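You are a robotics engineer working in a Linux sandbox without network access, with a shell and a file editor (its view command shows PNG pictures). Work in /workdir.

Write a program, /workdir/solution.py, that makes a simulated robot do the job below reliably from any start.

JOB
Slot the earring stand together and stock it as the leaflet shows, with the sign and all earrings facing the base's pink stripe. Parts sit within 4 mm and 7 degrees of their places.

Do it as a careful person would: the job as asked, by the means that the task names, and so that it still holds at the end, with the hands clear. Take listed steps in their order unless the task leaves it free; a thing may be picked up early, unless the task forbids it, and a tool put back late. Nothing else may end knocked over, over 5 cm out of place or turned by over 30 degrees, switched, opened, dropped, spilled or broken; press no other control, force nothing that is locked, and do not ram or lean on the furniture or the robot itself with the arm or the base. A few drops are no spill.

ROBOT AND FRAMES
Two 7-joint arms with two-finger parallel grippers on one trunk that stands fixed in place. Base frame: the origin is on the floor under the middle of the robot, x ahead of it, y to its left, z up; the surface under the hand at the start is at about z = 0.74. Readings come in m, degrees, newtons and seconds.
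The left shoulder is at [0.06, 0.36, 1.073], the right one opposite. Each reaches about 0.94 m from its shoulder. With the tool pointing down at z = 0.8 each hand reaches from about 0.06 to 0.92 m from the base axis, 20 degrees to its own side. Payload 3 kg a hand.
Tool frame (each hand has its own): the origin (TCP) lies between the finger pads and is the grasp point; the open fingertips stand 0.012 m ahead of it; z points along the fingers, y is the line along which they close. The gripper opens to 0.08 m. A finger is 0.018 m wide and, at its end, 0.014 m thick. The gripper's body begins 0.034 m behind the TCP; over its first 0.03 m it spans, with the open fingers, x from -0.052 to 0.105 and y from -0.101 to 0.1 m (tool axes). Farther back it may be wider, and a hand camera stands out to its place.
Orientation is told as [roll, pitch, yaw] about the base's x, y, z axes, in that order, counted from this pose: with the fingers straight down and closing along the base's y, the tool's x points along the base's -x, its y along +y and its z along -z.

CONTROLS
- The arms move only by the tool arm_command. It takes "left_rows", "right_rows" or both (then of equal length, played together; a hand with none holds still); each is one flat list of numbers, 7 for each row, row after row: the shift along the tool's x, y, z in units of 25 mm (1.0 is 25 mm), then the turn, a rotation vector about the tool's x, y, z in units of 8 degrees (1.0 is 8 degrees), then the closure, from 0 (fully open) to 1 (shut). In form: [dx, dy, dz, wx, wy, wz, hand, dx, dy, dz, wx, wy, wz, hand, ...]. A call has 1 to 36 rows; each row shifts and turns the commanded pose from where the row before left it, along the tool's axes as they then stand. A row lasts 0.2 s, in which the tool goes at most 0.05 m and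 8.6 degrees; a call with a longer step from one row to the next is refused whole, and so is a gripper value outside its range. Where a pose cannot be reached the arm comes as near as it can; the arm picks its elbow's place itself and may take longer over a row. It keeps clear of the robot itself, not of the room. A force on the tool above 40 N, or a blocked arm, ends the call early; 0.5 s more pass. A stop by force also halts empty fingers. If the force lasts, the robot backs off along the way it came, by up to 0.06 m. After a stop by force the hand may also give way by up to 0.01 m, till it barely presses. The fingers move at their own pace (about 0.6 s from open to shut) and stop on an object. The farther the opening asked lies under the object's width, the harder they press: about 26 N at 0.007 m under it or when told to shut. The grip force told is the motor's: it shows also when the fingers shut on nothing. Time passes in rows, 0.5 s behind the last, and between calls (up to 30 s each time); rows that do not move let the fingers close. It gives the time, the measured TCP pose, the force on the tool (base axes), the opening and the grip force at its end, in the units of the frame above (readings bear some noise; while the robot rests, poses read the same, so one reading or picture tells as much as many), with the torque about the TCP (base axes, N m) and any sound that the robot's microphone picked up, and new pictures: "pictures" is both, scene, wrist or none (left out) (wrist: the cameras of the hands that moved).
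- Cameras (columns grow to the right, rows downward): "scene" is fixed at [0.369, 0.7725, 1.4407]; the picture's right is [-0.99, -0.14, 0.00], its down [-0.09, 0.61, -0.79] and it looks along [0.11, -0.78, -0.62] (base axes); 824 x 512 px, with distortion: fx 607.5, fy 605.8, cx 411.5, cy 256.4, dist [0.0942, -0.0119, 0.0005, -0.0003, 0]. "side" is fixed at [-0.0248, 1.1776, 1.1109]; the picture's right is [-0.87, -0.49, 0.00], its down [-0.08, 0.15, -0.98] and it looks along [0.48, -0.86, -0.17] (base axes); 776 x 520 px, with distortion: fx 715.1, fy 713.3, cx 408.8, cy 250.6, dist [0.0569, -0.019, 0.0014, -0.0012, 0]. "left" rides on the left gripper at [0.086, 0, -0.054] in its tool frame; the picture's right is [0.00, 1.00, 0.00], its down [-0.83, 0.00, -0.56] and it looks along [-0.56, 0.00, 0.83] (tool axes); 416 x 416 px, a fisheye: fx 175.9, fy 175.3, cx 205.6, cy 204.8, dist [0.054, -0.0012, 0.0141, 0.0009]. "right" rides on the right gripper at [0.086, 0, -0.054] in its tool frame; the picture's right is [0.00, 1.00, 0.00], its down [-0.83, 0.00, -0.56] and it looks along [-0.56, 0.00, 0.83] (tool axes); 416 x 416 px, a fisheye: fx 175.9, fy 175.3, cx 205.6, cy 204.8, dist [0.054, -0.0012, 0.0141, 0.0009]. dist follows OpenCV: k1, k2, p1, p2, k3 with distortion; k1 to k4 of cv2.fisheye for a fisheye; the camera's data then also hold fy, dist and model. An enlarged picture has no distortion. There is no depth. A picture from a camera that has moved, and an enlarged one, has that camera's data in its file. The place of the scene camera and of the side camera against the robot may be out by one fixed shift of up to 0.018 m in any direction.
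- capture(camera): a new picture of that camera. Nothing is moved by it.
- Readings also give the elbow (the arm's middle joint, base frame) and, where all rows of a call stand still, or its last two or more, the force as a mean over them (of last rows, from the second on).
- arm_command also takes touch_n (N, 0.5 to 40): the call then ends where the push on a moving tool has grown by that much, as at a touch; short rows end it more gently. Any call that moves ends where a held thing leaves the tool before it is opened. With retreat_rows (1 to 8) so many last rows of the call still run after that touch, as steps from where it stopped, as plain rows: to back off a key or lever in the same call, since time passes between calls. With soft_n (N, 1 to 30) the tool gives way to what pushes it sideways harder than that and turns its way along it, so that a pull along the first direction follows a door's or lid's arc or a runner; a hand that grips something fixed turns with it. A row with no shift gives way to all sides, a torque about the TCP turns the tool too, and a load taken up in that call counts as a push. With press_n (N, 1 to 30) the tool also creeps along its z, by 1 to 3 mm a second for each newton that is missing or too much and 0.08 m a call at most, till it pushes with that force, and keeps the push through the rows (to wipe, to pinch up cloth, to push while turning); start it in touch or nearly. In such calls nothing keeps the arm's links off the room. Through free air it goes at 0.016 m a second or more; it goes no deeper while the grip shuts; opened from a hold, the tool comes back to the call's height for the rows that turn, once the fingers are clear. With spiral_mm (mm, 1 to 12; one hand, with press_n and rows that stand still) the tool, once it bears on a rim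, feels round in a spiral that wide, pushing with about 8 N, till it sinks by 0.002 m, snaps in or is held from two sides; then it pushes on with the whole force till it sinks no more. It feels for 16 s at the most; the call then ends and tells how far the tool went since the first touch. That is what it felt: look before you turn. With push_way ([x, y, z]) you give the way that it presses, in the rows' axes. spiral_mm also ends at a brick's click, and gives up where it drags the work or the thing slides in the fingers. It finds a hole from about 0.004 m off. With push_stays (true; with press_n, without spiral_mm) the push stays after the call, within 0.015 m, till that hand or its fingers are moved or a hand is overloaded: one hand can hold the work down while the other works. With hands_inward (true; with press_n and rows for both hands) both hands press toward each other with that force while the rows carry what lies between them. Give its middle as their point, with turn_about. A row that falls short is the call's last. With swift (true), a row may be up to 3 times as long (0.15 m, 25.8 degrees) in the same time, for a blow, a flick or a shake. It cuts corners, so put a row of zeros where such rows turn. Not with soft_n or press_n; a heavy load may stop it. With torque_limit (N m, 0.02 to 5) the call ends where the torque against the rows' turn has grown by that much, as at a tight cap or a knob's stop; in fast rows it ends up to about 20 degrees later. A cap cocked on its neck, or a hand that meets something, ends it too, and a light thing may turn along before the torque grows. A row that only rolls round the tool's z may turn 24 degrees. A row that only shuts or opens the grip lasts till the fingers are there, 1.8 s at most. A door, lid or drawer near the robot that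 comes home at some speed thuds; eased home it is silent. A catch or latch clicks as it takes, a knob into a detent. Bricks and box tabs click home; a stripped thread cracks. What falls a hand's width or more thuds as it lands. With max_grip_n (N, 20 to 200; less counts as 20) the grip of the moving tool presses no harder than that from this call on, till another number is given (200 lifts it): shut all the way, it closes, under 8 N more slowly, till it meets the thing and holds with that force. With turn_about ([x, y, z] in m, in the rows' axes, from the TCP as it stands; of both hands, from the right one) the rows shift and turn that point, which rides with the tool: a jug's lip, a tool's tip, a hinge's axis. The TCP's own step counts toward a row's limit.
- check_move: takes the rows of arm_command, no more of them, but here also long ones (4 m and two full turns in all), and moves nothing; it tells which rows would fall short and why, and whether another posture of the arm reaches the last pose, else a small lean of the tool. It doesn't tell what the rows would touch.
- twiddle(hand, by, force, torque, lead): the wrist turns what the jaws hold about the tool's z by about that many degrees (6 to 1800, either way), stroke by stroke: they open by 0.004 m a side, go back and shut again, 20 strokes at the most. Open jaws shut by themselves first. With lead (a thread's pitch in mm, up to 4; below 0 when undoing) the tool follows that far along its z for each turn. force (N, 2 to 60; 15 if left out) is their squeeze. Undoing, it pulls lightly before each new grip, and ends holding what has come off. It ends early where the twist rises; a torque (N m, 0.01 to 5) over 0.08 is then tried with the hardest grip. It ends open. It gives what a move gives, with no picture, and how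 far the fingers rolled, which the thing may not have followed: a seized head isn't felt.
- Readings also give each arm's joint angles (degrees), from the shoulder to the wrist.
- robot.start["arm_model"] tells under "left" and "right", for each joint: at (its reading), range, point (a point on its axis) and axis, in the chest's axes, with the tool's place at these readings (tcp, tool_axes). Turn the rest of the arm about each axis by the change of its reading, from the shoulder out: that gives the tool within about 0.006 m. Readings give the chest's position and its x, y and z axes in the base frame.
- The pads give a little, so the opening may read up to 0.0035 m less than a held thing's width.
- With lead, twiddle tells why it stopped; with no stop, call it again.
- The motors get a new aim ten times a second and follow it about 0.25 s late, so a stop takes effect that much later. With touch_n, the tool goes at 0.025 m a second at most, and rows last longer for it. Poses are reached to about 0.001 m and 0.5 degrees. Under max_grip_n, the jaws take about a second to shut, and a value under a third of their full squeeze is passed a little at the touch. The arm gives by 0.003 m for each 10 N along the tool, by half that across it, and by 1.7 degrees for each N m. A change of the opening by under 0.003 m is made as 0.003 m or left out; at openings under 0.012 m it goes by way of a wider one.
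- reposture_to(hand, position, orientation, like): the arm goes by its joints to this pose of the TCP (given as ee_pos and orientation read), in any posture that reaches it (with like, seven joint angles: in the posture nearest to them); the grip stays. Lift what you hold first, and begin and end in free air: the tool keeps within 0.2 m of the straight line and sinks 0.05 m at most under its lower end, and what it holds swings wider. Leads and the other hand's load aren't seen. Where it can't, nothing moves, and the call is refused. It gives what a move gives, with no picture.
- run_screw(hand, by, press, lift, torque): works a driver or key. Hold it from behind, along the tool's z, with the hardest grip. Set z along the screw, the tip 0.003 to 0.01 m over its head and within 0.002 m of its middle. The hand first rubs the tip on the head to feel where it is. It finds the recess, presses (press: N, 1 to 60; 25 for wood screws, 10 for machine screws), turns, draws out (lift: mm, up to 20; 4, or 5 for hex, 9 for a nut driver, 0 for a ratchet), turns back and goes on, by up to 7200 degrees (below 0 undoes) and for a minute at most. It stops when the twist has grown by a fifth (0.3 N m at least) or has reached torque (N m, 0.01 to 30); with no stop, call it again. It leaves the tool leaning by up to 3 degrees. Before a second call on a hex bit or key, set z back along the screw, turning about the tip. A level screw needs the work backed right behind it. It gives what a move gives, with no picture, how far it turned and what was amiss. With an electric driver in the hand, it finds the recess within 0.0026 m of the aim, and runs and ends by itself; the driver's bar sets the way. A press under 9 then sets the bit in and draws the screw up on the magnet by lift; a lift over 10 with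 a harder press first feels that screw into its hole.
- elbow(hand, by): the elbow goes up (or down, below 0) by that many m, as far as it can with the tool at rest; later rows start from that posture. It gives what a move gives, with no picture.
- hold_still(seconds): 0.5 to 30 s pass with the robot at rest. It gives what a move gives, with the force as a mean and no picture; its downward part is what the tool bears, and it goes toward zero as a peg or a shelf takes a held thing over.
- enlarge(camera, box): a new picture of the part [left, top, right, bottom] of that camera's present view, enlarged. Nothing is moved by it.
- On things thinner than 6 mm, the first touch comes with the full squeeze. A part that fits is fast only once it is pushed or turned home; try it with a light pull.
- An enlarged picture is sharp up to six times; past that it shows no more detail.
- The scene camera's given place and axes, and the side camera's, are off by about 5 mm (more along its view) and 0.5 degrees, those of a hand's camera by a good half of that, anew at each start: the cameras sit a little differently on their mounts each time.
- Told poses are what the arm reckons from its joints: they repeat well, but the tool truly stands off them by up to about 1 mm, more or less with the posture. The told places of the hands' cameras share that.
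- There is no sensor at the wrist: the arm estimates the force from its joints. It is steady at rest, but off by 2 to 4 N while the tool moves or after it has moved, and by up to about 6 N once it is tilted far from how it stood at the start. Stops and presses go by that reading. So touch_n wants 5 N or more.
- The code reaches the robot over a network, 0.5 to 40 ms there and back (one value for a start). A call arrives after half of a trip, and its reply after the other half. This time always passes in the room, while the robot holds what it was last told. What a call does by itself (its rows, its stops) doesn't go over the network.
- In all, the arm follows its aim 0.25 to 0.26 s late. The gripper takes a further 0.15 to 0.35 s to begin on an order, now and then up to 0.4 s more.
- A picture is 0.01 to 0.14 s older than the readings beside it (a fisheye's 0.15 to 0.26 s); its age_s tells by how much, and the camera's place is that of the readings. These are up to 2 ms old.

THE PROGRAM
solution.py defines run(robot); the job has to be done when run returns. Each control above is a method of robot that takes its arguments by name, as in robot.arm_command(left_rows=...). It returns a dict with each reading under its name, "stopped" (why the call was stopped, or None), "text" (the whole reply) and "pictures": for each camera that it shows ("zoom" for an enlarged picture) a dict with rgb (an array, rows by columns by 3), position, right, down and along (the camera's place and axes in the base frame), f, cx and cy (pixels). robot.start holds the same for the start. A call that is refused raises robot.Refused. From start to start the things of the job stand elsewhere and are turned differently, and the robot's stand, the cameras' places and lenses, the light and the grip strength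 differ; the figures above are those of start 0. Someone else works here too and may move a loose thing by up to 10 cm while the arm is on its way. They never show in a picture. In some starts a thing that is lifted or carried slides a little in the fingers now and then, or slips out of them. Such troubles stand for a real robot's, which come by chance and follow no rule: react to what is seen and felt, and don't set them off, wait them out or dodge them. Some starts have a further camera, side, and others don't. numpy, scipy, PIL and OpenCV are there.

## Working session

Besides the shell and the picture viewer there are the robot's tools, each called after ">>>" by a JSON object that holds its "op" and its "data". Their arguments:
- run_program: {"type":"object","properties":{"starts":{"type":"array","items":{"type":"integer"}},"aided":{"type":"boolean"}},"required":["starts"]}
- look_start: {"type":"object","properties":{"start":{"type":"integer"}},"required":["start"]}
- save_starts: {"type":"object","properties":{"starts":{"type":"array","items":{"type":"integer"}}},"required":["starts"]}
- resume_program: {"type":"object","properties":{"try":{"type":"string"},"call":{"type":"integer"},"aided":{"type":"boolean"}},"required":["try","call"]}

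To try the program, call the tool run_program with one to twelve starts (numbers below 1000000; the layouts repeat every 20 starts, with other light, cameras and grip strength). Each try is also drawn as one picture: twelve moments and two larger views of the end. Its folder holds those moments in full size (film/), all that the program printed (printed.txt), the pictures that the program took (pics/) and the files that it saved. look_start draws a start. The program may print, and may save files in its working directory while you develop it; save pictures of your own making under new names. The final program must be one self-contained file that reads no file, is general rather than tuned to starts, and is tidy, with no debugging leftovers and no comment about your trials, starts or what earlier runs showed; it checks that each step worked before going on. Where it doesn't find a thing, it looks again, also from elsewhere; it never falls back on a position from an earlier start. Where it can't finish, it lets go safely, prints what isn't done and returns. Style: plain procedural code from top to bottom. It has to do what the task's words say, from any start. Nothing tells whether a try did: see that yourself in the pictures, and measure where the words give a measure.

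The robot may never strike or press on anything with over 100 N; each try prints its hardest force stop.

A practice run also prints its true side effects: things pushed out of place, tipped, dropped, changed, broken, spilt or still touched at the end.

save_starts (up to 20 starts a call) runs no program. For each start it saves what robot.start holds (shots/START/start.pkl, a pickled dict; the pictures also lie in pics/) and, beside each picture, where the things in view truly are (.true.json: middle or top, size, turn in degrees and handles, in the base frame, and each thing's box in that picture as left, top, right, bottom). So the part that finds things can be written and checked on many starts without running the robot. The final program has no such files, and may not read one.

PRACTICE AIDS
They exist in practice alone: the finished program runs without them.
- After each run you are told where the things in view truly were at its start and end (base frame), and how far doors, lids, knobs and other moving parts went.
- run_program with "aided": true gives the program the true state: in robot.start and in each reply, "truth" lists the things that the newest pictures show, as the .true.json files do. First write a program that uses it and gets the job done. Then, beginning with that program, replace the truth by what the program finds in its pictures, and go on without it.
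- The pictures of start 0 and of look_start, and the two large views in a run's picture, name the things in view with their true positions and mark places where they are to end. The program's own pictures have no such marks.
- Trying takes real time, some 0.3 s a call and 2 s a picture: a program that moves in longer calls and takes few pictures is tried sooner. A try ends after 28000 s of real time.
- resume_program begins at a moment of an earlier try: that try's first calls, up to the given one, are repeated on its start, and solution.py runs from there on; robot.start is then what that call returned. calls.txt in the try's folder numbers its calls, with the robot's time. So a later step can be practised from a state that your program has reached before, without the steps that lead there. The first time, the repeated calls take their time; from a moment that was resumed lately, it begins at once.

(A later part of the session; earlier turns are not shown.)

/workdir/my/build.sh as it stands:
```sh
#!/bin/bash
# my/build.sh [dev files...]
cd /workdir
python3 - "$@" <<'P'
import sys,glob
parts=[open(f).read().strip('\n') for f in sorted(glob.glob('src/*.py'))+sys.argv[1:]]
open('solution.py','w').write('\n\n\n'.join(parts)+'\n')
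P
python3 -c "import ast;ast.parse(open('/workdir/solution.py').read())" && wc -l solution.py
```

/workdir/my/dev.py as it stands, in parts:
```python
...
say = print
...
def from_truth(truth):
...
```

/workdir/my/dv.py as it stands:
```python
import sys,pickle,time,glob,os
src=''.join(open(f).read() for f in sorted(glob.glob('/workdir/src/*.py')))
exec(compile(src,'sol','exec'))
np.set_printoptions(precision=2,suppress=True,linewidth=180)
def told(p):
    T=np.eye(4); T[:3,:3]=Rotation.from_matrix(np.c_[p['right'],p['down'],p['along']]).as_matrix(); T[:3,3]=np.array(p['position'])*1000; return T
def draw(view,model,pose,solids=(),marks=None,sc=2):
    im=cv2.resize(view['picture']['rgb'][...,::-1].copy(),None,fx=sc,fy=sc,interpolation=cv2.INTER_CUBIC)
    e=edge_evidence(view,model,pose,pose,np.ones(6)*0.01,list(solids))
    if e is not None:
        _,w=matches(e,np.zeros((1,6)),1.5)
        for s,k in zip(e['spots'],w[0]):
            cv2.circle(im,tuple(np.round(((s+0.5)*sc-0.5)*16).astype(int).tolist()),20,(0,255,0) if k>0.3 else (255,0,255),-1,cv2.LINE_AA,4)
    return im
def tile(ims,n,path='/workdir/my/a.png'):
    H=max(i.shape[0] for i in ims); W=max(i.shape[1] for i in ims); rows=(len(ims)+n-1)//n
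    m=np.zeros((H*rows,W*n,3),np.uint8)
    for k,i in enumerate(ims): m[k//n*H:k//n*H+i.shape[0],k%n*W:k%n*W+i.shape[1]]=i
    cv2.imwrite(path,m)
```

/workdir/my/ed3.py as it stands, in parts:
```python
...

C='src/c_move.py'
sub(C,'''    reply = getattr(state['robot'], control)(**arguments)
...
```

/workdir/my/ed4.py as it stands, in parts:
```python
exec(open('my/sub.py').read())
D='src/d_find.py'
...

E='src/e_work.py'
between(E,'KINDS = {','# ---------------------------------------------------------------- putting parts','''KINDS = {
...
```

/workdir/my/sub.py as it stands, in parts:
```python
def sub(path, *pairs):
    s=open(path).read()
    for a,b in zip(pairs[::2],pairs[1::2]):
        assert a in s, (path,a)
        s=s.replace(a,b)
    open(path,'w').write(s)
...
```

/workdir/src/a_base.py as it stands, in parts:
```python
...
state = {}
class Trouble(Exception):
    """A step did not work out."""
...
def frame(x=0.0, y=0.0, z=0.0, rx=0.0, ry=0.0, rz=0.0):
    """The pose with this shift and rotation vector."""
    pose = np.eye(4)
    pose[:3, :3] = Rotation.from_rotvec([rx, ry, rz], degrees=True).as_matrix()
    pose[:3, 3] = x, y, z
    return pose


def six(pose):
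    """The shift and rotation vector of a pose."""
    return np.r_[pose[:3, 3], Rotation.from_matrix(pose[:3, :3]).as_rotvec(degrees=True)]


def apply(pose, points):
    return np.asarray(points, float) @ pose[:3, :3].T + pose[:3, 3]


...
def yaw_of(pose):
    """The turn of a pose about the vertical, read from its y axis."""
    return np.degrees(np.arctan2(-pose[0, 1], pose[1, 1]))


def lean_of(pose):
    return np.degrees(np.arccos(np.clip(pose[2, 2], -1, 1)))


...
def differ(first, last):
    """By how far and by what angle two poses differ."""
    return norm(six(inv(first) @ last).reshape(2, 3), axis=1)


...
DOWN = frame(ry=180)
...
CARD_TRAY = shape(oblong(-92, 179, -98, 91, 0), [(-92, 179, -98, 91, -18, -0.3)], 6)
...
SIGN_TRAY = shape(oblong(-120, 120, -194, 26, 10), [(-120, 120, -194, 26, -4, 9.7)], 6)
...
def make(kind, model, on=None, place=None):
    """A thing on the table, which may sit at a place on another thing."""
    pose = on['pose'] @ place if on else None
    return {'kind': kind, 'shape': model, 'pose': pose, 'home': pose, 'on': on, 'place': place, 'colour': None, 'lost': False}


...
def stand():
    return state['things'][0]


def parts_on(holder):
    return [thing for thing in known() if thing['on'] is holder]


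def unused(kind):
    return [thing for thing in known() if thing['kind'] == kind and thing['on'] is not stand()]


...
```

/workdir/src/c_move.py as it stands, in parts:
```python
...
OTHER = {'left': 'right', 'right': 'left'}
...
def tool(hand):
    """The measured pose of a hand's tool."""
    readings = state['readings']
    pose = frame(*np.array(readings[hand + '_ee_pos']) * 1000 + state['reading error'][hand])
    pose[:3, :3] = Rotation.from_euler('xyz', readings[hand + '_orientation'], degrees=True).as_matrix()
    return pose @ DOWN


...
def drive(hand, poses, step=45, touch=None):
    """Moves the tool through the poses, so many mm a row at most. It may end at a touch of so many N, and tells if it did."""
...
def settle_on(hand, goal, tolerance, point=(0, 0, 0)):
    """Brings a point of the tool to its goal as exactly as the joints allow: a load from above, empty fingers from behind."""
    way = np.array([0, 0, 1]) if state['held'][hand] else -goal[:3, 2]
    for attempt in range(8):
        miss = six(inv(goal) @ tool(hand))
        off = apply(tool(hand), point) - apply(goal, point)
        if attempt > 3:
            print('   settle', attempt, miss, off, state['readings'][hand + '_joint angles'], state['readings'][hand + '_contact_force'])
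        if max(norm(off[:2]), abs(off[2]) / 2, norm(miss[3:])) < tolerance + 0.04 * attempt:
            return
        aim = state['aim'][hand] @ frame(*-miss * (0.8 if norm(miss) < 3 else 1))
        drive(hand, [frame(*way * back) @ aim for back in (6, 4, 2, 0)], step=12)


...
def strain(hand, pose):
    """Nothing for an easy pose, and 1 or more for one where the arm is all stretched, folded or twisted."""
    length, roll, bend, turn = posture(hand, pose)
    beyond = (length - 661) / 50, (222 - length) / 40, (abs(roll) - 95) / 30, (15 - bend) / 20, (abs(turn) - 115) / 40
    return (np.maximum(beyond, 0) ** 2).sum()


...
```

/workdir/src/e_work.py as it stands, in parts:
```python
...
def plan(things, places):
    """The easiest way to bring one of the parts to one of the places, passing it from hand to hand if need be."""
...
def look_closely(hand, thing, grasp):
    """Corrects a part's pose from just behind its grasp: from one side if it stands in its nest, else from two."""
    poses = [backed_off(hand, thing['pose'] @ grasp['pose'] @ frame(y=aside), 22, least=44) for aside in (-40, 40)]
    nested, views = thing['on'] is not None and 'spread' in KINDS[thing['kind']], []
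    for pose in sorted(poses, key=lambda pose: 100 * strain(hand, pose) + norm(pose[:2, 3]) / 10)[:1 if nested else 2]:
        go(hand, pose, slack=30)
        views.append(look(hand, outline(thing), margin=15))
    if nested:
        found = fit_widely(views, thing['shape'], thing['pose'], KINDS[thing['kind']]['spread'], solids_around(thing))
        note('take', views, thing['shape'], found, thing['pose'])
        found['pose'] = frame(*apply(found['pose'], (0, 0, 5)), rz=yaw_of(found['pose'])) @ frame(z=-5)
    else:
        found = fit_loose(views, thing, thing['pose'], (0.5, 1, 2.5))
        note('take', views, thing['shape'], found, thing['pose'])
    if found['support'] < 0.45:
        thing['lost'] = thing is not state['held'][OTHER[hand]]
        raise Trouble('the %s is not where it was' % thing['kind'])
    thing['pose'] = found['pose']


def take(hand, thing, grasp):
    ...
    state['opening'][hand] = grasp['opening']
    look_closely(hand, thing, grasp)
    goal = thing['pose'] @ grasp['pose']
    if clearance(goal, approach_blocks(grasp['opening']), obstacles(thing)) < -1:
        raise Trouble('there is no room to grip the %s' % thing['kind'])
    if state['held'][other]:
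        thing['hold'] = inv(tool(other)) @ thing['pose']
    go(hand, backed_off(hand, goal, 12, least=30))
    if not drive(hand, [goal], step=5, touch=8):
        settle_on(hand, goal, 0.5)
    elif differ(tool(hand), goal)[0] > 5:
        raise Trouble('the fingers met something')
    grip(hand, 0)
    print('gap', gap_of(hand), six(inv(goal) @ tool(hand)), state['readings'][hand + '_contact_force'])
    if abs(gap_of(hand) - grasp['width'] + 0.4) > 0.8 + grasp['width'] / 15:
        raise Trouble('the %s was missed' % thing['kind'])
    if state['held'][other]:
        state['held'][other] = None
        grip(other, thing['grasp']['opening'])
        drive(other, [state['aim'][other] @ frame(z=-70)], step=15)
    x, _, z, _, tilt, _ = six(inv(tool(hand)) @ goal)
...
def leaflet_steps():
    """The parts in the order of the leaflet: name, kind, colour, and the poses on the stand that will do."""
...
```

```bash
cd /workdir; cat > my/p1.py <<'P'
exec(open('my/dv.py').read()); exec(open('my/dev.py').read())
import json
from multiprocessing import Pool
OUT=[]
def print(*a): OUT.append(a)
def setup(s):
    st=pickle.load(open(f'shots/{s}/start.pkl','rb'))
    truth={}
    for f in glob.glob(f'shots/{s}/pics/*.true.json'):
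        for t in json.load(open(f))['things']: truth[(t['name'],tuple(t['centre']))]=t
    th=from_truth(list(truth.values()))
    state.update({'readings':dict(st),'held':{'left':None,'right':None}}); state.setdefault('grasps',{})
    base=[t for t in th if t['kind']=='base'][0]; sign=[t for t in th if t['kind']=='sign'][0]
    cards=[t for t in th if t['kind']=='card']; c=np.mean([t['pose'][:3,3] for t in cards],0)
    state['things']=[base,{**make('card tray',CARD_TRAY),'pose':frame(c[0],c[1],758,rz=yaw_of(cards[0]['pose']))},{**make('sign tray',SIGN_TRAY),'pose':sign['pose']}]+[t for t in th if t is not base]
    return base
def one(s):
    base=setup(s); line='%d:'%s; t0=time.time()
    for name,kind,colour,places in leaflet_steps():
        try:
            thing,place,first,pose,last=plan([p for p in unused(kind) if p['colour']==colour],places)
            g=six(first[1]['pose']@DOWN); ln=lean_of(first[1]['pose']@DOWN)
            line+=' %s%.0f'%(first[0][0].upper(),OUT[-1][3])+('' if kind=='card' else '(x%d l%d)'%(g[0],round(ln)))+('H' if pose is not None else '')
        except Trouble as e:
            line+=' NONE'; thing,place=unused(kind)[0],places[0]
        thing.update({'on':base,'place':place,'pose':base['pose']@place})
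    return line+' t%.0f'%(time.time()-t0)
if __name__=='__main__' and len(sys.argv)>1 and sys.argv[0].endswith('p1.py'):
    with Pool(2) as p:
        for l in p.map(one,list(map(int,sys.argv[1:])),1): say(l)
P
export OMP_NUM_THREADS=1; python3 my/p1.py $(seq 0 19)
```

```text
0: R1(x0 l0) R1(x0 l0) L1(x0 l0) L1(x1 l12) L1(x1 l12) L1(x0 l0) R0 R1 R1 R0 R0 R1 R0 R0 R1 t15
1: R1(x0 l0) R1(x0 l0) L1(x0 l0) L1(x1 l12) L1(x1 l12) L1(x0 l0) R0 R1 R1 R0 R1 R1 R0 R0 R1 t14
2: R1(x0 l0) R0(x0 l0) L1(x0 l0) L1(x1 l12) L1(x1 l12) L1(x0 l0) R0 R1 R1 R0 R1 R1 R0 R0 R1 t12
3: R3(x0 l24) R4(x0 l24) L1(x1 l12) L1(x1 l12) L1(x0 l0) L0(x0 l0) R0 R1 R1 R0 R1 R1 R0 R1 R1 t12
4: R3(x0 l0) R3(x0 l0) L1(x0 l0) L1(x0 l0) L1(x0 l0) L1(x0 l0) R1 R1 R1 R1 R1 R1 R1 R1 R1 t11
5: R1(x0 l12) R1(x0 l0) L1(x0 l0) L1(x0 l0) L2(x-48 l0) L1(x-25 l0) R1 R1 R1 R1 R1 R1 R1 R1 R1 t11
6: R0(x0 l0) R0(x0 l0) L1(x0 l0) L1(x1 l12) L1(x1 l12) L1(x0 l0) R0 R1 R1 R0 R1 R1 R0 R1 R1 t12
7: R1(x0 l0) R0(x0 l0) L1(x1 l12) L1(x0 l0) L2(x-2 l12) L1(x0 l0) R0 R1 R1 R0 R1 R1 R0 R0 R1 t11
8: R0(x0 l0) R0(x0 l0) L1(x1 l12) L1(x0 l0) L1(x1 l12) L1(x0 l0) R0 R1 R2 R0 R1 R1 R0 R1 R1 t12
9: R1(x0 l0) R0(x0 l0) L1(x1 l12) L1(x0 l0) L1(x1 l12) L1(x0 l0) R0 R1 R1 R0 R1 R1 R0 R1 R1 t12
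10: R1(x0 l0) R1(x0 l0) L1(x0 l0) L1(x-1 l12) L1(x-1 l12) L1(x0 l0) R1 R1 R1 R1 R1 R1 R1 R1 R1 t12
11: R0(x0 l0) R1(x0 l0) L1(x2 l12) L4(x48 l0) L1(x-1 l12) L1(x0 l12) R4 R6 R6 R4 R6 R10 R5 R5 R7 t11
12: R1(x0 l12) R1(x0 l0) L1(x0 l0) L1(x0 l0) L1(x0 l0) L1(x0 l12) R1 R1 R1 R1 R1 R1 R1 R1 R1 t12
13: R1(x0 l0) R1(x0 l0) L1(x0 l0) L1(x0 l0) L23(x-104 l48)H L1(x0 l0) R1 R1 R1 R1 R1 R1 R0 R0 R1 t11
14: R1(x0 l0) R1(x0 l0) L1(x0 l0) L1(x-1 l12) L1(x0 l0) L1(x0 l0) R1 R1 R1 R1 R1 R1 R0 R1 R1 t11
15: R2(x0 l0) R2(x0 l0) L1(x0 l0) L1(x-1 l12) L1(x1 l12) L0(x0 l0) R0 R0 R1 R0 R1 R1 R1 R1 R1 t12
16: R1(x0 l12) R1(x0 l0) L1(x0 l0) L1(x0 l0) L2(x-48 l0) L3(x-25 l24) R1 R1 R1 R1 R1 R1 R1 R1 R1 t12
17: R1(x0 l12) R1(x0 l0) L1(x0 l0) L1(x0 l0) L1(x0 l0) L1(x-25 l12) R1 R1 R1 R1 R1 R1 R1 R1 R1 t11
18: R0(x0 l0) R0(x0 l0) L1(x0 l0) L1(x1 l12) L1(x1 l12) L1(x0 l0) R0 R1 R1 R0 R1 R1 R0 R1 R1 t11
19: R2(x0 l12) R2(x0 l12) L1(x0 l0) L1(x0 l0) L2(x48 l0) L1(x0 l0) R1 R1 R1 R1 R1 R1 R1 R1 R1 t11
```

```bash
cd /workdir; my/build.sh my/dev.py
```

```text
1494 solution.py
```

>>> {"op": "run_program", "data": {"starts": [73,88], "aided": true}}

```text
start 73: the program ran to its end; ended at 657 s after 532 calls; force stops 0; side effects: none; picture: runs/020_start73/film.png
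truly, at the start (base frame, m): stand base middle [0.514, -0.08, 0.75], turned -4.0 degrees; stepped side middle [0.589, -0.437, 0.839], turned -90.0 degrees; stepped side middle [0.589, -0.487, 0.839], turned -90.0 degrees; teal display card middle [0.531, -0.275, 0.777], turned -90.0 degrees; purple display card middle [0.531, -0.33, 0.777], turned -90.0 degrees; yellow display card middle [0.531, -0.385, 0.777], turned -90.0 degrees; yellow display card middle [0.581, -0.275, 0.777], turned -90.0 degrees; teal display card middle [0.581, -0.33, 0.777], turned -90.0 degrees; purple display card middle [0.581, -0.385, 0.777], turned -90.0 degrees; purple display card middle [0.631, -0.275, 0.777], turned -90.0 degrees; yellow display card middle [0.631, -0.33, 0.777], turned -90.0 degrees; teal display card middle [0.631, -0.385, 0.777], turned -90.0 degrees; card rail middle [0.471, 0.154, 0.759], turned 111.0 degrees; card rail middle [0.553, 0.216, 0.761], turned -79.0 degrees; card rail middle [0.627, 0.208, 0.761], turned -74.0 degrees; header sign middle [0.662, 0.236, 0.77], turned -79.0 degrees
truly, at the end (base frame, m): stand base middle [0.514, -0.08, 0.75], turned -4.0 degrees; stepped side middle [0.43, -0.065, 0.841], turned -4.0 degrees; stepped side middle [0.6, -0.076, 0.841], turned -4.0 degrees; teal display card middle [0.514, -0.083, 0.849], turned -4.0 degrees; purple display card middle [0.517, -0.039, 0.884], turned -4.0 degrees; yellow display card middle [0.511, -0.127, 0.814], turned -4.0 degrees; yellow display card middle [0.46, -0.124, 0.814], turned -4.0 degrees; teal display card middle [0.462, -0.08, 0.849], turned -4.0 degrees; purple display card middle [0.466, -0.034, 0.884], turned -4.0 degrees; purple display card middle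 [0.57, -0.041, 0.884], turned -4.0 degrees; yellow display card middle [0.564, -0.128, 0.814], turned -4.0 degrees; teal display card middle [0.566, -0.086, 0.849], turned -4.0 degrees; card rail middle [0.514, -0.081, 0.822], turned -4.0 degrees; card rail middle [0.511, -0.125, 0.787], turned -4.0 degrees; card rail middle [0.517, -0.039, 0.857], turned 176.0 degrees; header sign middle [0.519, -0.008, 0.931], turned -4.0 degrees

start 88: the program ran to its end; ended at 603 s after 483 calls; force stops 0; side effects: none; picture: runs/020_start88/film.png
truly, at the start (base frame, m): stand base middle [0.435, -0.08, 0.75], turned -96.0 degrees; stepped side middle [0.417, -0.436, 0.839], turned -85.0 degrees; stepped side middle [0.421, -0.486, 0.839], turned -85.0 degrees; teal display card middle [0.345, -0.28, 0.777], turned -85.0 degrees; purple display card middle [0.35, -0.335, 0.777], turned -85.0 degrees; yellow display card middle [0.355, -0.39, 0.777], turned -85.0 degrees; yellow display card middle [0.395, -0.276, 0.777], turned -85.0 degrees; teal display card middle [0.4, -0.33, 0.777], turned -85.0 degrees; purple display card middle [0.404, -0.385, 0.777], turned -85.0 degrees; purple display card middle [0.445, -0.271, 0.777], turned -85.0 degrees; yellow display card middle [0.45, -0.326, 0.777], turned -85.0 degrees; teal display card middle [0.454, -0.381, 0.777], turned -85.0 degrees; card rail middle [0.329, 0.214, 0.761], turned -96.0 degrees; card rail middle [0.384, 0.208, 0.761], turned -96.0 degrees; card rail middle [0.438, 0.202, 0.761], turned -96.0 degrees; header sign middle [0.493, 0.197, 0.77], turned -96.0 degrees
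truly, at the end (base frame, m): stand base middle [0.435, -0.08, 0.75], turned -96.0 degrees; stepped side middle [0.454, 0.003, 0.841], turned -96.0 degrees; stepped side middle [0.435, -0.166, 0.841], turned -96.0 degrees; teal display card middle [0.428, -0.132, 0.849], turned -96.0 degrees; purple display card middle [0.471, -0.137, 0.884], turned -96.0 degrees; yellow display card middle [0.384, -0.127, 0.814], turned -96.0 degrees; yellow display card middle [0.394, -0.024, 0.814], turned -96.0 degrees; teal display card middle [0.439, -0.029, 0.849], turned -96.0 degrees; purple display card middle [0.481, -0.034, 0.884], turned -96.0 degrees; purple display card middle [0.476, -0.085, 0.884], turned -96.0 degrees; yellow display card middle [0.388, -0.076, 0.814], turned -96.0 degrees; teal display card middle [0.432, -0.08, 0.849], turned -96.0 degrees; card rail middle [0.39, -0.076, 0.787], turned -96.0 degrees; card rail middle [0.433, -0.08, 0.822], turned -96.0 degrees; card rail middle [0.476, -0.085, 0.857], turned -96.0 degrees; header sign middle [0.507, -0.088, 0.931], turned -96.0 degrees
TROUBLE the hand fell short of its goal
```

```bash
cd /workdir; cat > my/st.py <<'P'
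import sys,re,glob
for d in sorted(glob.glob('/workdir/runs/%s_*'%sys.argv[1])):
    k='';out=[];n=0;wide=0;lo={}
    for l in open(d+'/debug.txt'):
        if l.startswith('PLAN'):
            k=l.split()[2]; n+=1
            if 'HANDOVER' in l: out.append('HANDOVER '+k)
        m=re.match(r'\s+(\d+) own (\S+) (\S+) \[(.*)\]',l)
        if m:
            v=[float(x) for x in m.group(4).split()]
            if abs(v[2])>1.6 or abs(v[0])>1.2 or abs(v[4])>1.2 or float(m.group(3))<0.45 or float(m.group(2))<0.45: out.append('%s#%s %s/%s x%.1f z%.1f t%.1f'%(k,m.group(1),m.group(2),m.group(3),v[0],v[2],v[4]))
        m=re.match(r'\s+(\d+) (take|after|stand|refine|recognise|hunt|leaflet|cal) (?:\w+ lean \d+ )?(\S+) ',l)
        if m: lo[m.group(2)]=min(lo.get(m.group(2),(9,0)),(float(m.group(3)),m.group(1)))
        if l.startswith('MISS'): out.append('MISS '+k)
        if l.startswith('SHORT'): out.append('SHORT '+k)
        if l.startswith('   settle 7'): out.append('UNSETTLED')
        if l.startswith(('TROUBLE','INJECT')): out.append(l.strip()[:50]+' (%d)'%n)
        if l.startswith('WIDE right'): wide=min(wide,float(l.split(',')[1]))
    print(d.split('_')[-1],wide,' | '.join(out),'\n     low:',' '.join('%s %.2f#%s'%(a,*b) for a,b in lo.items() if b[0]<0.6))
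P
python3 my/st.py 020; grep -n -A22 HANDOVER runs/020_start73/debug.txt | cut -c1-200; grep -B3 -A14 SHORT runs/020_start88/debug.txt | cut -c1-220; grep -h -A1 merits runs/020_*/debug.txt | cut -c1-120
```

```text
start73 0 UNSETTLED | MISS side | HANDOVER rail | UNSETTLED 
     low: recognise 0.46#3
start88 -0.497 UNSETTLED | UNSETTLED | SHORT card | TROUBLE the hand fell short of its goal (9) | card#65 0.73/0.72 x-0.0 z2.8 t-0.1 | UNSETTLED 
     low: recognise 0.54#1 refine 0.52#64
83:PLAN left rail 22.06 [-104.29    0.      0.86  -73.21   -0.    164.44] 26 267.1 ('HANDOVER', array([  1.66,   0.  ,   0.33,  18.82,   0.  , 179.01]))
84-  40 take 0.75 [ 0.75  0.71 -0.47 -1.84  0.01  0.03]
85-gap 25.6 [ 0.33 -0.18  0.1  -0.39 -0.15  0.05] [-2.2, 1.4, -0.8]
86-  41 take 0.79 [-0.57  0.33 -0.18 -0.19 -0.03  0.11]
87-gap 25.6 [ 0.04  0.07 -0.14 -0.12 -0.04  0.1 ] [-1.1, -1.7, -0.7]
88-WIDE left [-0.0819, 0.4321, 1.3579] [ 403.73  106.55 1186.47  -57.01   19.03   75.6 ]
89-  42 own 1.00 0.78 [-0.04  0.01 -0.03 -0.01 -0.07 -0.11]
90-  43 stand 0.81 [-1.13 -0.39  1.1  -0.03 -0.11 -0.05]
91-settled [-0.33 -0.12 15.63  0.06  0.07 -0.18]
92-down False [-1.   -0.35 -0.67  0.06  0.07 -0.08] [-1.0, -2.4, 0.2] 335.5
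93-  44 stand 0.83 [ 0.1  -0.13 -1.04 -0.01  0.05  0.  ]
94-  45 after 0.91 [-0.71 -0.2   0.11 -0.01  0.44 -0.31]
95-SAVE state10 339.6
96-PLAN left sign 0.6 [ 0.  0. 44.  0. -0.  0.] 4 339.6 
97-  46 take 0.69 [-0.34  0.69  0.02 -0.04  0.   -0.01]
98-gap 4.0 [-0.47  0.14 -0.19 -0.    0.   -0.13] [-0.2, -0.3, -0.8]
99-  47 own 0.83 0.81 [-0.    0.11 -0.09  0.    0.02  0.03]
100-  48 stand 0.8 [ 0.06  0.59  0.12 -0.09  0.04 -0.09]
101-   settle 4 [-0.28  0.3  -0.1  -0.04 -0.41 -0.17] [0.61 0.29 0.09] [37.0, 12.2, 1.6, 116.4, -0.8, 51.0, 35.5] [-0.5, 0.9, 0.3]
102-   settle 5 [ 0.51  0.05  0.3  -0.04  0.29  0.33] [-0.72  0.13 -0.3 ] [36.9, 12.4, 1.8, 116.1, -0.3, 51.8, 34.7] [-0.7, -0.3, -0.3]
103-   settle 6 [-0.43 -0.59 -0.4  -0.04  0.19 -0.17] [ 0.25 -0.59  0.4 ] [40.7, 12.5, -2.2, 115.8, 0.8, 51.9, 34.4] [-1.0, 0.3, -0.6]
104-   settle 7 [ 0.23  0.37  0.5  -0.04 -0.51 -0.17] [ 0.19  0.38 -0.51] [40.7, 12.2, -2.2, 116.6, 0.2, 50.9, 34.8] [-0.6, 0.8, -1.0]
105-settled [ 0.15  0.37 33.49  0.04 -0.51  0.17]
   settle 7 [-0.03 -0.34 -6.08 -0.1   0.   -0.22] [0.34 0.06 6.08] [93.3, -2.5, -95.1, 173.6, -21.1, 6.7, -75.7] [0.3, -0.3, -0.3]
gap 1.0 [-0.03 -0.34 -6.08 -0.1   0.   -0.22] [0.3, -0.3, -0.3]
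WIDE right [0.114, -0.4289, 1.3879] [ 349.6  -334.77  826.15    0.08    0.08   94.9 ]
SHORT right [ 461.3  -133.87  988.05   -5.2    -4.88   84.5 ] [ 462.78 -135.69  936.49   -5.74   -5.17   83.37] [65.4, -12.6, -35.5, 144.9, -16.8, 41.2, -42.1]
TROUBLE the hand fell short of its goal
SAVE trouble61 384.7
WIDE right [0.0459, -0.455, 1.3849] [ 429.6  -185.77 1047.35   -2.68   -4.03   56.19]
WIDE right [-0.0261, -0.463, 1.3713] [ 398.   -238.57 1091.75   -0.42   -2.08   27.78]
  61 recognise 0.65 [436.26 -80.87 759.35 -96.36]
  62 refine 0.65 [ 0.2   0.11 -0.11  0.01 -0.01 -0.18]
  63 recognise 0.72 [ 401.75 -330.87  758.38  -85.34]
  64 refine 0.52 [-0.28 -1.21  1.39 -0.03 -0.21 -0.05]
PLAN right card 0.23 [  0.   0.  55.   0.  -0. 180.] 1.5 393.4 
  65 own 0.73 0.72 [-0.03  0.54  2.8   0.09 -0.09 -0.02]
  66 stand 0.74 [-0.82 -0.12  0.03 -0.03  0.03 -0.03]
  67 rail 0.85 [ 0.34  0.03  0.01  0.01 -0.    0.  ]
lean 4.0 settled [ 0.25 -0.21  0.01  0.11  0.06  0.18] [1.6, -0.7, 0.8]
down False 5.0 [-0.08  0.03 -0.32  0.11  0.06  0.18] [0.1, -1.0, 1.3] 406.9
  merits [(0.92, 308), (0.68, 111), (0.93, 246), (0.7, 83)]
  15 hunt rail lean 1 0.92 [553.02 216.46 769.49 -79.47]
  merits [(0.85, 225), (0.67, 90), (0.82, 187), (0.66, 117)]
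  16 hunt rail lean 19 0.85 [468.01 154.4  767.04 -67.79]
  merits [(0.85, 266), (0.47, 15), (0.86, 212), (0.65, 68)]
  17 hunt rail lean 2 0.85 [626.73 207.8  769.58 -73.74]
--
  merits [(0.86, 272), (0.63, 88), (0.86, 209), (0.69, 80)]
  15 hunt rail lean 3 0.86 [383.   208.28 769.33 -96.07]
  merits [(0.83, 250), (0.78, 127), (0.8, 180), (0.61, 69)]
  16 hunt rail lean 0 0.83 [328.36 214.18 769.55  83.95]
  merits [(0.83, 241), (0.55, 50), (0.79, 173), (0.67, 73)]
  17 hunt rail lean 4 0.83 [437.62 202.51 769.45 -96.09]
```

```bash
cd /workdir; grep -B12 "^SHORT" runs/020_start88/debug.txt | head -8 | cut -c1-200; awk '$1>355 && $1<412' runs/020_start88/track.txt | cut -c1-190 | awk 'NR<12 || NR>17'; python3 - <<'P'
import pickle
s=pickle.load(open('/workdir/shots/8/start.pkl','rb'))
print(s['arm_model']['right']['range'], s['arm_model']['right']['point'], s['chest position'])
P
```

```text
down False 2.9 [-0.08 -0.07  0.35  0.05 -0.03  0.14] [0.8, 0.2, -0.2] 354.3
  58 stand 0.71 [-0.49 -0.13  0.01 -0.03  0.02  0.14]
  59 after 0.86 [ 0.95  0.24 -0.09 -0.09 -0.17 -0.27]
SAVE state7 360.3
PLAN right card 1.72 [  0.   0.  55.   0.  -0. 180.] 1.5 360.3 
  60 take 0.74 [ 0.43 -0.98 -0.52 -1.78 -0.11  0.33]
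   settle 4 [ 0.07 -0.33 -6.08 -0.1   0.   -0.22] [ 0.34 -0.04  6.08] [93.3, -2.5, -95.1, 173.6, -21.1, 6.7, -75.7] [0.3, -0.3, -0.2]
   settle 5 [-0.03 -0.34 -6.08 -0.1   0.   -0.22] [0.34 0.06 6.08] [93.3, -2.5, -95.1, 173.6, -21.1, 6.7, -75.7] [0.2, -0.4, -0.3]
355.4 right [469.  -32.5 915.4 -11.6 -10.1  83.2] [0.1549, -0.2852, 1.3761] [35.7, 7.2, 3.5, 138.1, -23.9, 26.9, -23.9] [409. -24.  27. -21.]
357.1 right [481.3 -33.7 920.8 -11.6 -10.1  83.3] [0.158, -0.2849, 1.375] [35.0, 7.6, 3.4, 136.4, -22.8, 27.9, -25.9] [417. -22.  28. -19.]
358.4 right [475.6 -33.1 945.9 -11.6 -10.1  83.3] [0.1422, -0.2951, 1.382] [35.0, 4.0, 4.3, 136.8, -20.5, 31.0, -27.5] [416. -20.  31. -17.]
359.3 right [428.4 -27.8 954.6 -11.6 -10.1  83.2] [0.112, -0.3092, 1.3911] [36.9, -1.8, 6.5, 142.3, -20.5, 31.9, -23.4] [388. -21.  32. -22.]
363.1 right [ 388.2 -330.9  848.4   -0.2    0.2   94.1] [0.1079, -0.376, 1.396] [29.0, -7.1, -27.0, 168.6, -11.0, 18.1, -81.5] [242.  -1.  18.  43.]
365.9 right [ 349.9 -334.5  832.    -0.3    0.1   94.5] [0.1051, -0.4129, 1.392] [50.0, -10.4, -56.2, 173.3, -36.2, 15.2, -65.2] [206.  -2.  12.  43.]
367.6 right [ 348.4 -334.8  808.8    0.2   -0.3   95. ] [0.143, -0.376, 1.3891] [91.3, -2.4, -92.9, 173.9, -20.1, 6.2, -76.6] [209.   3.   6.  47.]
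368.9 right [ 349.9 -334.9  806.9   -0.2    0.2   94.5] [0.1459, -0.3709, 1.388] [110.8, -1.9, -111.7, 173.6, -19.0, 6.0, -76.4] [212.  -2.   5.  43.]
370.2 right [ 349.1 -334.8  807.8    0.1    0.1   94.9] [0.1441, -0.373, 1.388] [98.8, -2.1, -99.8, 173.7, -18.8, 6.4, -77.2] [211.   0.   6.  45.]
371.5 right [ 348.3 -334.6  808.3    0.1    0.1   94.4] [0.1428, -0.3763, 1.388] [92.1, -2.5, -94.0, 173.8, -21.6, 6.7, -74.8] [210.   0.   6.  44.]
372.8 right [ 349.4 -334.9  808.6    0.1    0.1   94.9] [0.1428, -0.3763, 1.388] [93.3, -2.5, -95.1, 173.6, -21.1, 6.7, -75.7] [211.   0.   6.  45.]
383.9 right [ 461.6 -133.5  988.3   -5.2   -4.9   84.5] [0.1021, -0.383, 1.3959] [65.5, -12.5, -35.5, 144.8, -16.7, 41.3, -42.1] [372.  -6.  40.   5.]
386.5 right [ 429.6 -185.8 1047.4   -2.7   -4.    56.2] [0.0459, -0.455, 1.3849] [56.6, -28.3, -29.5, 148.2, -20.0, 54.8, -15.2] [352.  -3.  52. -17.]
388.8 right [ 398.  -238.6 1091.8   -0.4   -2.1   27.8] [-0.0261, -0.463, 1.3713] [39.5, -37.9, -17.3, 149.9, -12.5, 65.3, 2.8] [345.  -1.  64. -38.]
391.3 right [ 365.7 -290.4 1135.9    0.    -0.2    0.2] [-0.099, -0.4159, 1.3529] [17.6, -45.6, -3.8, 149.2, -2.8, 76.2, 15.4] [351.  -0.  76. -58.]
392.4 left [ 355.8  231.  1060.2    0.3   -0.1   -0.2] [-0.0832, 0.3942, 1.3651] [17.0, -41.2, 6.5, 157.7, 4.4, 63.4, 19.7] [305.   0.  63.  69.]
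399.7 right [ 398.3 -238.4 1093.7   -0.9   -1.9   28. ] [-0.0452, -0.42, 1.3761] [26.2, -36.2, -5.3, 149.8, -4.7, 64.7, -4.2] [348.  -1.  65. -38.]
401.0 right [ 430.3 -187.4 1052.5   -2.9   -3.8   55.6] [0.015, -0.4019, 1.394] [33.3, -25.2, -7.2, 148.1, -7.2, 53.4, -24.8] [356.  -3.  53. -17.]
402.9 right [ 463.1 -136.4  937.1   -5.7   -4.8   83.2] [0.1139, -0.334, 1.394] [38.2, -4.1, -8.7, 147.5, -9.1, 31.6, -46.3] [360.  -8.  32.   2.]
405.4 right [ 466.2 -136.8  930.4   -3.3   -2.9   83.6] [0.1221, -0.3281, 1.392] [38.4, -2.3, -9.3, 145.8, -4.9, 33.4, -50.5] [369.  -4.  33.   6.]
406.9 right [ 466.5 -136.5  923.1   -3.3   -2.9   83.6] [0.1261, -0.324, 1.391] [38.3, -1.3, -9.2, 146.0, -4.8, 32.1, -50.5] [368.  -4.  32.   6.]
408.3 right [ 466.4 -136.5  923.1   -3.3   -2.9   83.6] [0.1261, -0.324, 1.391] [38.3, -1.3, -9.2, 146.0, -4.8, 32.1, -50.5] [368.  -4.  32.   6.]
409.6 right [ 465.3 -136.6  948.    -3.3   -2.9   83.6] [0.111, -0.3361, 1.395] [38.2, -4.8, -9.0, 145.4, -5.2, 36.2, -50.3] [371.  -4.  36.   6.]
410.5 right [ 419.6 -131.7  957.6   -3.3   -3.    83.6] [0.0769, -0.3579, 1.399] [39.1, -12.0, -6.4, 151.6, -6.5, 37.3, -45.7] [338.  -4.  37.   2.]
[[-164.0, 164.0], [-99.0, 99.0], [-164.0, 164.0], [6.0, 174.0], [-164.0, 164.0], [-33.0, 179.0], [-209.0, 119.0]] [[0.06, -0.36, 0.0], [0.06, -0.36, 0.0], [-0.0913, -0.3598, 0.2774], [-0.019, -0.3544, 0.3168], [0.3611, -0.3357, 0.2198], [0.3611, -0.3357, 0.2198], [0.449, -0.3321, 0.1127]] [-0.0, 0.0, 1.073]
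```

```bash
cd /workdir; grep -B9 -A9 "^MISS" runs/020_start73/debug.txt | cut -c1-170; python3 - <<'P'
exec(open('my/sub.py').read())
sub('src/c_move.py','''        drive(hand, [frame(*way * back)''','''        if max(differ(aim, goal)) > 5:
            state['aim'][hand] = tool(hand)
            return
        drive(hand, [frame(*way * back)''')
sub('src/e_work.py','''        found['pose'] = frame(*apply(found['pose'], (0, 0, 5)), rz=yaw_of(found['pose'])) @ frame(z=-5)
''','''        foot = frame(*apply(found['pose'], (0, 0, 5)), rz=yaw_of(found['pose']))
        upright = [foot @ frame(rx=lean) @ frame(z=-5) for lean in ((0, -3, 3) if thing['kind'] == 'card' else (0,))]
        found['pose'] = min(upright, key=lambda pose: max(strain(hand, pose @ grasp['pose'] @ frame(z=-30)), 0.03))
''','''    if not drive(hand, [goal], step=5, touch=8):
        settle_on(hand, goal, 0.5)
    elif differ(tool(hand), goal)[0] > 5:
        raise Trouble('the fingers met something')
''','''    if not drive(hand, [goal], step=5, touch=8):
        settle_on(hand, goal, 0.5)
    if differ(tool(hand), goal)[0] > 6:
        raise Trouble('the fingers did not get round the %s' % thing['kind'])
''')
P
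```

```text
  19 own 0.86 0.8 [-0.06  0.05 -0.66 -0.01 -0.1   0.02]
  20 stand 0.93 [ 0.17 -0.24 -0.49  0.    0.02  0.07]
   settle 4 [-0.13 -0.15 -0.61  0.1  -0.2   0.07] [0.38 0.65 0.36] [21.6, 7.6, 22.0, 133.1, -4.5, 39.8, -39.4] [-0.3, -0.3, 0.0]
   settle 5 [ 0.57 -0.1   0.79 -0.3   0.2   0.07] [-0.85 -1.04 -0.53] [21.6, 7.9, 22.0, 132.9, -4.5, 40.3, -39.4] [-0.1, 0.5, 1.0]
   settle 6 [ 0.57 -0.1   0.39 -0.3   0.2   0.07] [-0.85 -1.04 -0.13] [21.6, 7.8, 22.0, 132.9, -4.5, 40.3, -39.4] [-0.5, -0.1, -0.4]
   settle 7 [-0.1   0.35 -0.51  0.1  -0.2   0.07] [-0.12  0.65  0.26] [21.6, 7.5, 22.1, 133.2, -4.4, 39.7, -39.4] [1.0, -0.4, -0.7]
settled [ 1.16  0.1  16.19  0.1  -0.3   0.23]
STOP right stopped in row 5 (right hand): the force on the tool changed by as much as was asked; the  [435.08  -1.24 923.07  -0.32  -0.15  86.6 ] 145.3 6.0
down True [ 1.57  1.27 12.01  0.   -0.3   0.23] [0.7, -0.9, 0.3] 145.3
MISS
  21 own 0.83 0.74 [ 0.15  0.04 -0.17 -0.01  0.21  0.01]
  22 stand 0.93 [ 0.12  0.08 -0.18  0.    0.01  0.01]
settled [ 0.05 -0.36 15.59  0.09 -0.21  0.01]
down False [ 0.08 -0.01  0.91 -0.01 -0.11  0.11] [-0.3, -1.7, 3.4] 152.9
  23 stand 0.85 [-0.14 -0.17  0.18 -0.   -0.   -0.04]
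  24 after 0.72 [ 0.29 -0.31 -0.14 -0.45 -0.17  0.23]
SAVE state14 157.3
PLAN right side 0.63 [  0.  72. 152.   0.  -0.  90.] 6 157.3 
  25 take 0.75 [ 0.7  -0.25 -0.95  0.05 -0.18 -0.11]
```

```bash
cd /workdir; cat > my/drop.py <<'P'
plain_call = call
DROPS = {'rows': None, 'plan': {}}


def call(control, **arguments):
    for hand in OTHER:
        rows, thing = arguments.get(hand + '_rows'), state.get('held', {}).get(hand)
        if control == 'arm_command' and rows and thing:
            step = len(parts_on(stand()))
            if step in DROPS['plan']:
                DROPS['rows'] = DROPS['plan'].pop(step)
            if DROPS['rows'] is not None and 'touch_n' not in arguments:
                rows = np.reshape(rows, (-1, 7)).copy()
                if DROPS['rows'] < len(rows):
                    rows = rows[:DROPS['rows'] + 4]
                    rows[DROPS['rows']:, 6] = 0.3
                    plain_call(control, **{hand + '_rows': rows.ravel().tolist()})
                    plain_call(control, **{hand + '_rows': [0, 0, 0, 0, 0, 0, 0.3]})
                    reply = plain_call(control, **{hand + '_rows': [0, 0, 0, 0, 0, 0, 1]})
                    print('INJECT', thing['kind'], step, six(tool(hand) @ DOWN))
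                    DROPS['rows'] = None
                    return {**reply, 'stopped': 'the held thing left the tool'}
                DROPS['rows'] -= len(rows)
    return plain_call(control, **arguments)
P
cat > my/e7.py <<'P'
plain_run, plain_steps = run, leaflet_steps


def leaflet_steps():
    return plain_steps()[:6]


def run(robot):
    rng = np.random.default_rng(int(robot.start['right_ee_pos'][0] * 1e4) + int(robot.start['pictures']['scene']['rgb'].sum()))
    DROPS['plan'] = {int(k): int(rng.integers(5, 16)) for k in (rng.integers(0, 2), rng.integers(2, 5), 5)}
    print('DROPPLAN', DROPS['plan'])
    plain_run(robot)
P
my/build.sh my/dev.py my/drop.py my/e7.py
```

```text
1539 solution.py
```

>>> {"op": "run_program", "data": {"starts": [100,101,114,109], "aided": true}}

```text
start 100: the program ran to its end; ended at 477 s after 431 calls; force stops 0; side effects: none; picture: runs/021_start100/film.png
truly, at the start (base frame, m): stand base middle [0.489, -0.088, 0.75], turned -88.0 degrees; stepped side middle [0.489, -0.438, 0.839], turned -89.0 degrees; stepped side middle [0.49, -0.488, 0.839], turned -89.0 degrees; teal display card middle [0.428, -0.277, 0.777], turned -89.0 degrees; purple display card middle [0.429, -0.332, 0.777], turned -89.0 degrees; yellow display card middle [0.43, -0.387, 0.777], turned -89.0 degrees; yellow display card middle [0.478, -0.276, 0.777], turned -89.0 degrees; teal display card middle [0.479, -0.331, 0.777], turned -89.0 degrees; purple display card middle [0.48, -0.386, 0.777], turned -89.0 degrees; purple display card middle [0.528, -0.275, 0.777], turned -89.0 degrees; yellow display card middle [0.529, -0.33, 0.777], turned -89.0 degrees; teal display card middle [0.53, -0.385, 0.777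], turned -89.0 degrees; card rail middle [0.368, 0.175, 0.761], turned -82.0 degrees; card rail middle [0.422, 0.183, 0.761], turned -82.0 degrees; card rail middle [0.477, 0.191, 0.761], turned -82.0 degrees; header sign middle [0.531, 0.199, 0.77], turned -82.0 degrees
truly, at the end (base frame, m): stand base middle [0.489, -0.088, 0.75], turned -88.0 degrees; stepped side middle [0.535, 0.041, 0.763], turned 68.0 degrees; stepped side middle [0.5, -0.002, 0.864], turned -88.0 degrees; teal display card middle [0.428, -0.277, 0.777], turned -89.0 degrees; purple display card middle [0.429, -0.332, 0.777], turned -89.0 degrees; yellow display card middle [0.43, -0.387, 0.777], turned -89.0 degrees; yellow display card middle [0.478, -0.276, 0.777], turned -89.0 degrees; teal display card middle [0.479, -0.331, 0.777], turned -89.0 degrees; purple display card middle [0.48, -0.386, 0.777], turned -89.0 degrees; purple display card middle [0.528, -0.275, 0.777], turned -89.0 degrees; yellow display card middle [0.529, -0.33, 0.777], turned -89.0 degrees; teal display card middle [0.53, -0.385, 0.777], turned -89.0 degrees; card rail middle [0.368, 0.175, 0.761], turned -82.0 degrees; card rail middle [0.422, 0.183, 0.761], turned -82.0 degrees; card rail middle [0.477, 0.191, 0.761], turned -82.0 degrees; header sign middle [0.531, 0.199, 0.77], turned -82.0 degrees
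TROUBLE the side slipped out of the fingers
TROUBLE the side does not go in
TROUBLE the side does not go in
TROUBLE the side does not go in
TROUBLE the side does not sit right
TROUBLE a part was not found
Stopped, because a part was not found. Not done: a side, a side, a rail, a rail, a rail, the sign.

start 101: the program ran to its end; ended at 768 s after 611 calls; force stops 0; side effects: none; picture: runs/021_start101/film.png
truly, at the start (base frame, m): stand base middle [0.501, -0.047, 0.75], turned -96.0 degrees; stepped side middle [0.483, -0.392, 0.839], turned -85.0 degrees; stepped side middle [0.487, -0.441, 0.839], turned -85.0 degrees; teal display card middle [0.41, -0.236, 0.777], turned -85.0 degrees; purple display card middle [0.415, -0.29, 0.777], turned -85.0 degrees; yellow display card middle [0.42, -0.345, 0.777], turned -85.0 degrees; yellow display card middle [0.46, -0.231, 0.777], turned -85.0 degrees; teal display card middle [0.465, -0.286, 0.777], turned -85.0 degrees; purple display card middle [0.47, -0.341, 0.777], turned -85.0 degrees; purple display card middle [0.51, -0.226, 0.777], turned -85.0 degrees; yellow display card middle [0.515, -0.281, 0.777], turned -85.0 degrees; teal display card middle [0.52, -0.336, 0.777], turned -85.0 degrees; card rail middle [0.374, 0.256, 0.761], turned -98.0 degrees; card rail middle [0.428, 0.248, 0.761], turned -98.0 degrees; card rail middle [0.483, 0.241, 0.761], turned -98.0 degrees; header sign middle [0.537, 0.233, 0.77], turned -98.0 degrees
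truly, at the end (base frame, m): stand base middle [0.501, -0.047, 0.75], turned -96.0 degrees; stepped side middle [0.519, 0.037, 0.841], turned -96.0 degrees; stepped side middle [0.5, -0.132, 0.841], turned -96.0 degrees; teal display card middle [0.41, -0.236, 0.777], turned -85.0 degrees; purple display card middle [0.415, -0.29, 0.777], turned -85.0 degrees; yellow display card middle [0.42, -0.345, 0.777], turned -85.0 degrees; yellow display card middle [0.46, -0.231, 0.777], turned -85.0 degrees; teal display card middle [0.465, -0.286, 0.777], turned -85.0 degrees; purple display card middle [0.47, -0.341, 0.777], turned -85.0 degrees; purple display card middle [0.508, -0.227, 0.777], turned -85.0 degrees; yellow display card middle [0.515, -0.281, 0.777], turned -85.0 degrees; teal display card middle [0.52, -0.336, 0.777], turned -85.0 degrees; card rail middle [0.54, -0.051, 0.857], turned -96.0 degrees; card rail middle [0.498, -0.047, 0.822], turned -96.0 degrees; card rail middle [0.455, -0.042, 0.787], turned -96.0 degrees; header sign middle [0.572, -0.055, 0.931], turned -96.0 degrees
TROUBLE the side slipped out of the fingers
TROUBLE the rail slipped out of the fingers
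TROUBLE the sign slipped out of the fingers
TROUBLE the hand fell short of its goal
TROUBLE the hand fell short of its goal
again: the hand fell short of its goal
TROUBLE the sign does not sit right

start 114: the program ran to its end; ended at 449 s after 362 calls; force stops 0; side effects: none; picture: runs/021_start114/film.png
truly, at the start (base frame, m): stand base middle [0.532, -0.006, 0.75], turned -93.0 degrees; stepped side middle [0.566, -0.34, 0.839], turned -86.0 degrees; stepped side middle [0.57, -0.39, 0.839], turned -86.0 degrees; teal display card middle [0.497, -0.183, 0.777], turned -86.0 degrees; purple display card middle [0.501, -0.238, 0.777], turned -86.0 degrees; yellow display card middle [0.505, -0.292, 0.777], turned -86.0 degrees; yellow display card middle [0.547, -0.179, 0.777], turned -86.0 degrees; teal display card middle [0.551, -0.234, 0.777], turned -86.0 degrees; purple display card middle [0.555, -0.289, 0.777], turned -86.0 degrees; purple display card middle [0.597, -0.176, 0.777], turned -86.0 degrees; yellow display card middle [0.601, -0.231, 0.777], turned -86.0 degrees; teal display card middle [0.605, -0.286, 0.777], turned -86.0 degrees; card rail middle [0.421, 0.363, 0.761], turned 91.0 degrees; card rail middle [0.465, 0.279, 0.761], turned -95.0 degrees; card rail middle [0.518, 0.239, 0.761], turned -87.0 degrees; header sign middle [0.575, 0.27, 0.77], turned -95.0 degrees
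truly, at the end (base frame, m): stand base middle [0.532, -0.006, 0.75], turned -93.0 degrees; stepped side middle [0.545, 0.078, 0.841], turned -93.0 degrees; stepped side middle [0.536, -0.091, 0.842], turned -93.0 degrees; teal display card middle [0.497, -0.183, 0.777], turned -86.0 degrees; purple display card middle [0.501, -0.238, 0.777], turned -86.0 degrees; yellow display card middle [0.505, -0.292, 0.777], turned -86.0 degrees; yellow display card middle [0.547, -0.179, 0.777], turned -86.0 degrees; teal display card middle [0.551, -0.234, 0.777], turned -86.0 degrees; purple display card middle [0.555, -0.289, 0.777], turned -86.0 degrees; purple display card middle [0.597, -0.176, 0.777], turned -86.0 degrees; yellow display card middle [0.601, -0.231, 0.777], turned -86.0 degrees; teal display card middle [0.605, -0.286, 0.777], turned -86.0 degrees; card rail middle [0.53, -0.006, 0.823], turned 87.0 degrees; card rail middle [0.572, -0.008, 0.858], turned -93.0 degrees; card rail middle [0.486, -0.003, 0.788], turned -93.0 degrees; header sign middle [0.604, -0.009, 0.931], turned -93.0 degrees
TROUBLE the side slipped out of the fingers
TROUBLE the rail slipped out of the fingers
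TROUBLE the sign slipped out of the fingers

start 109: the program ran to its end; ended at 541 s after 434 calls; force stops 0; side effects: none; picture: runs/021_start109/film.png
truly, at the start (base frame, m): stand base middle [0.425, -0.032, 0.75], turned -97.0 degrees; stepped side middle [0.444, -0.386, 0.839], turned -87.0 degrees; stepped side middle [0.446, -0.435, 0.839], turned -87.0 degrees; teal display card middle [0.379, -0.226, 0.777], turned -87.0 degrees; purple display card middle [0.381, -0.281, 0.777], turned -87.0 degrees; yellow display card middle [0.384, -0.336, 0.777], turned -87.0 degrees; yellow display card middle [0.429, -0.224, 0.777], turned -87.0 degrees; teal display card middle [0.431, -0.279, 0.777], turned -87.0 degrees; purple display card middle [0.434, -0.334, 0.777], turned -87.0 degrees; purple display card middle [0.479, -0.222, 0.777], turned -87.0 degrees; yellow display card middle [0.481, -0.277, 0.777], turned -87.0 degrees; teal display card middle [0.484, -0.332, 0.777], turned -87.0 degrees; card rail middle [0.34, 0.242, 0.761], turned -95.0 degrees; card rail middle [0.395, 0.237, 0.761], turned -95.0 degrees; card rail middle [0.45, 0.231, 0.761], turned -95.0 degrees; header sign middle [0.504, 0.226, 0.77], turned -95.0 degrees
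truly, at the end (base frame, m): stand base middle [0.425, -0.032, 0.75], turned -97.0 degrees; stepped side middle [0.424, -0.118, 0.841], turned -97.0 degrees; stepped side middle [0.444, 0.051, 0.841], turned -97.0 degrees; teal display card middle [0.379, -0.226, 0.777], turned -87.0 degrees; purple display card middle [0.381, -0.281, 0.777], turned -87.0 degrees; yellow display card middle [0.384, -0.336, 0.777], turned -87.0 degrees; yellow display card middle [0.429, -0.224, 0.777], turned -87.0 degrees; teal display card middle [0.429, -0.279, 0.777], turned -87.0 degrees; purple display card middle [0.434, -0.334, 0.777], turned -87.0 degrees; purple display card middle [0.48, -0.222, 0.777], turned -87.0 degrees; yellow display card middle [0.479, -0.277, 0.777], turned -87.0 degrees; teal display card middle [0.484, -0.332, 0.777], turned -87.0 degrees; card rail middle [0.424, -0.032, 0.822], turned -97.0 degrees; card rail middle [0.38, -0.027, 0.787], turned -97.0 degrees; card rail middle [0.465, -0.037, 0.857], turned -97.0 degrees; header sign middle [0.497, -0.04, 0.931], turned -97.0 degrees
TROUBLE the side slipped out of the fingers
TROUBLE the rail slipped out of the fingers
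TROUBLE the sign slipped out of the fingers
```

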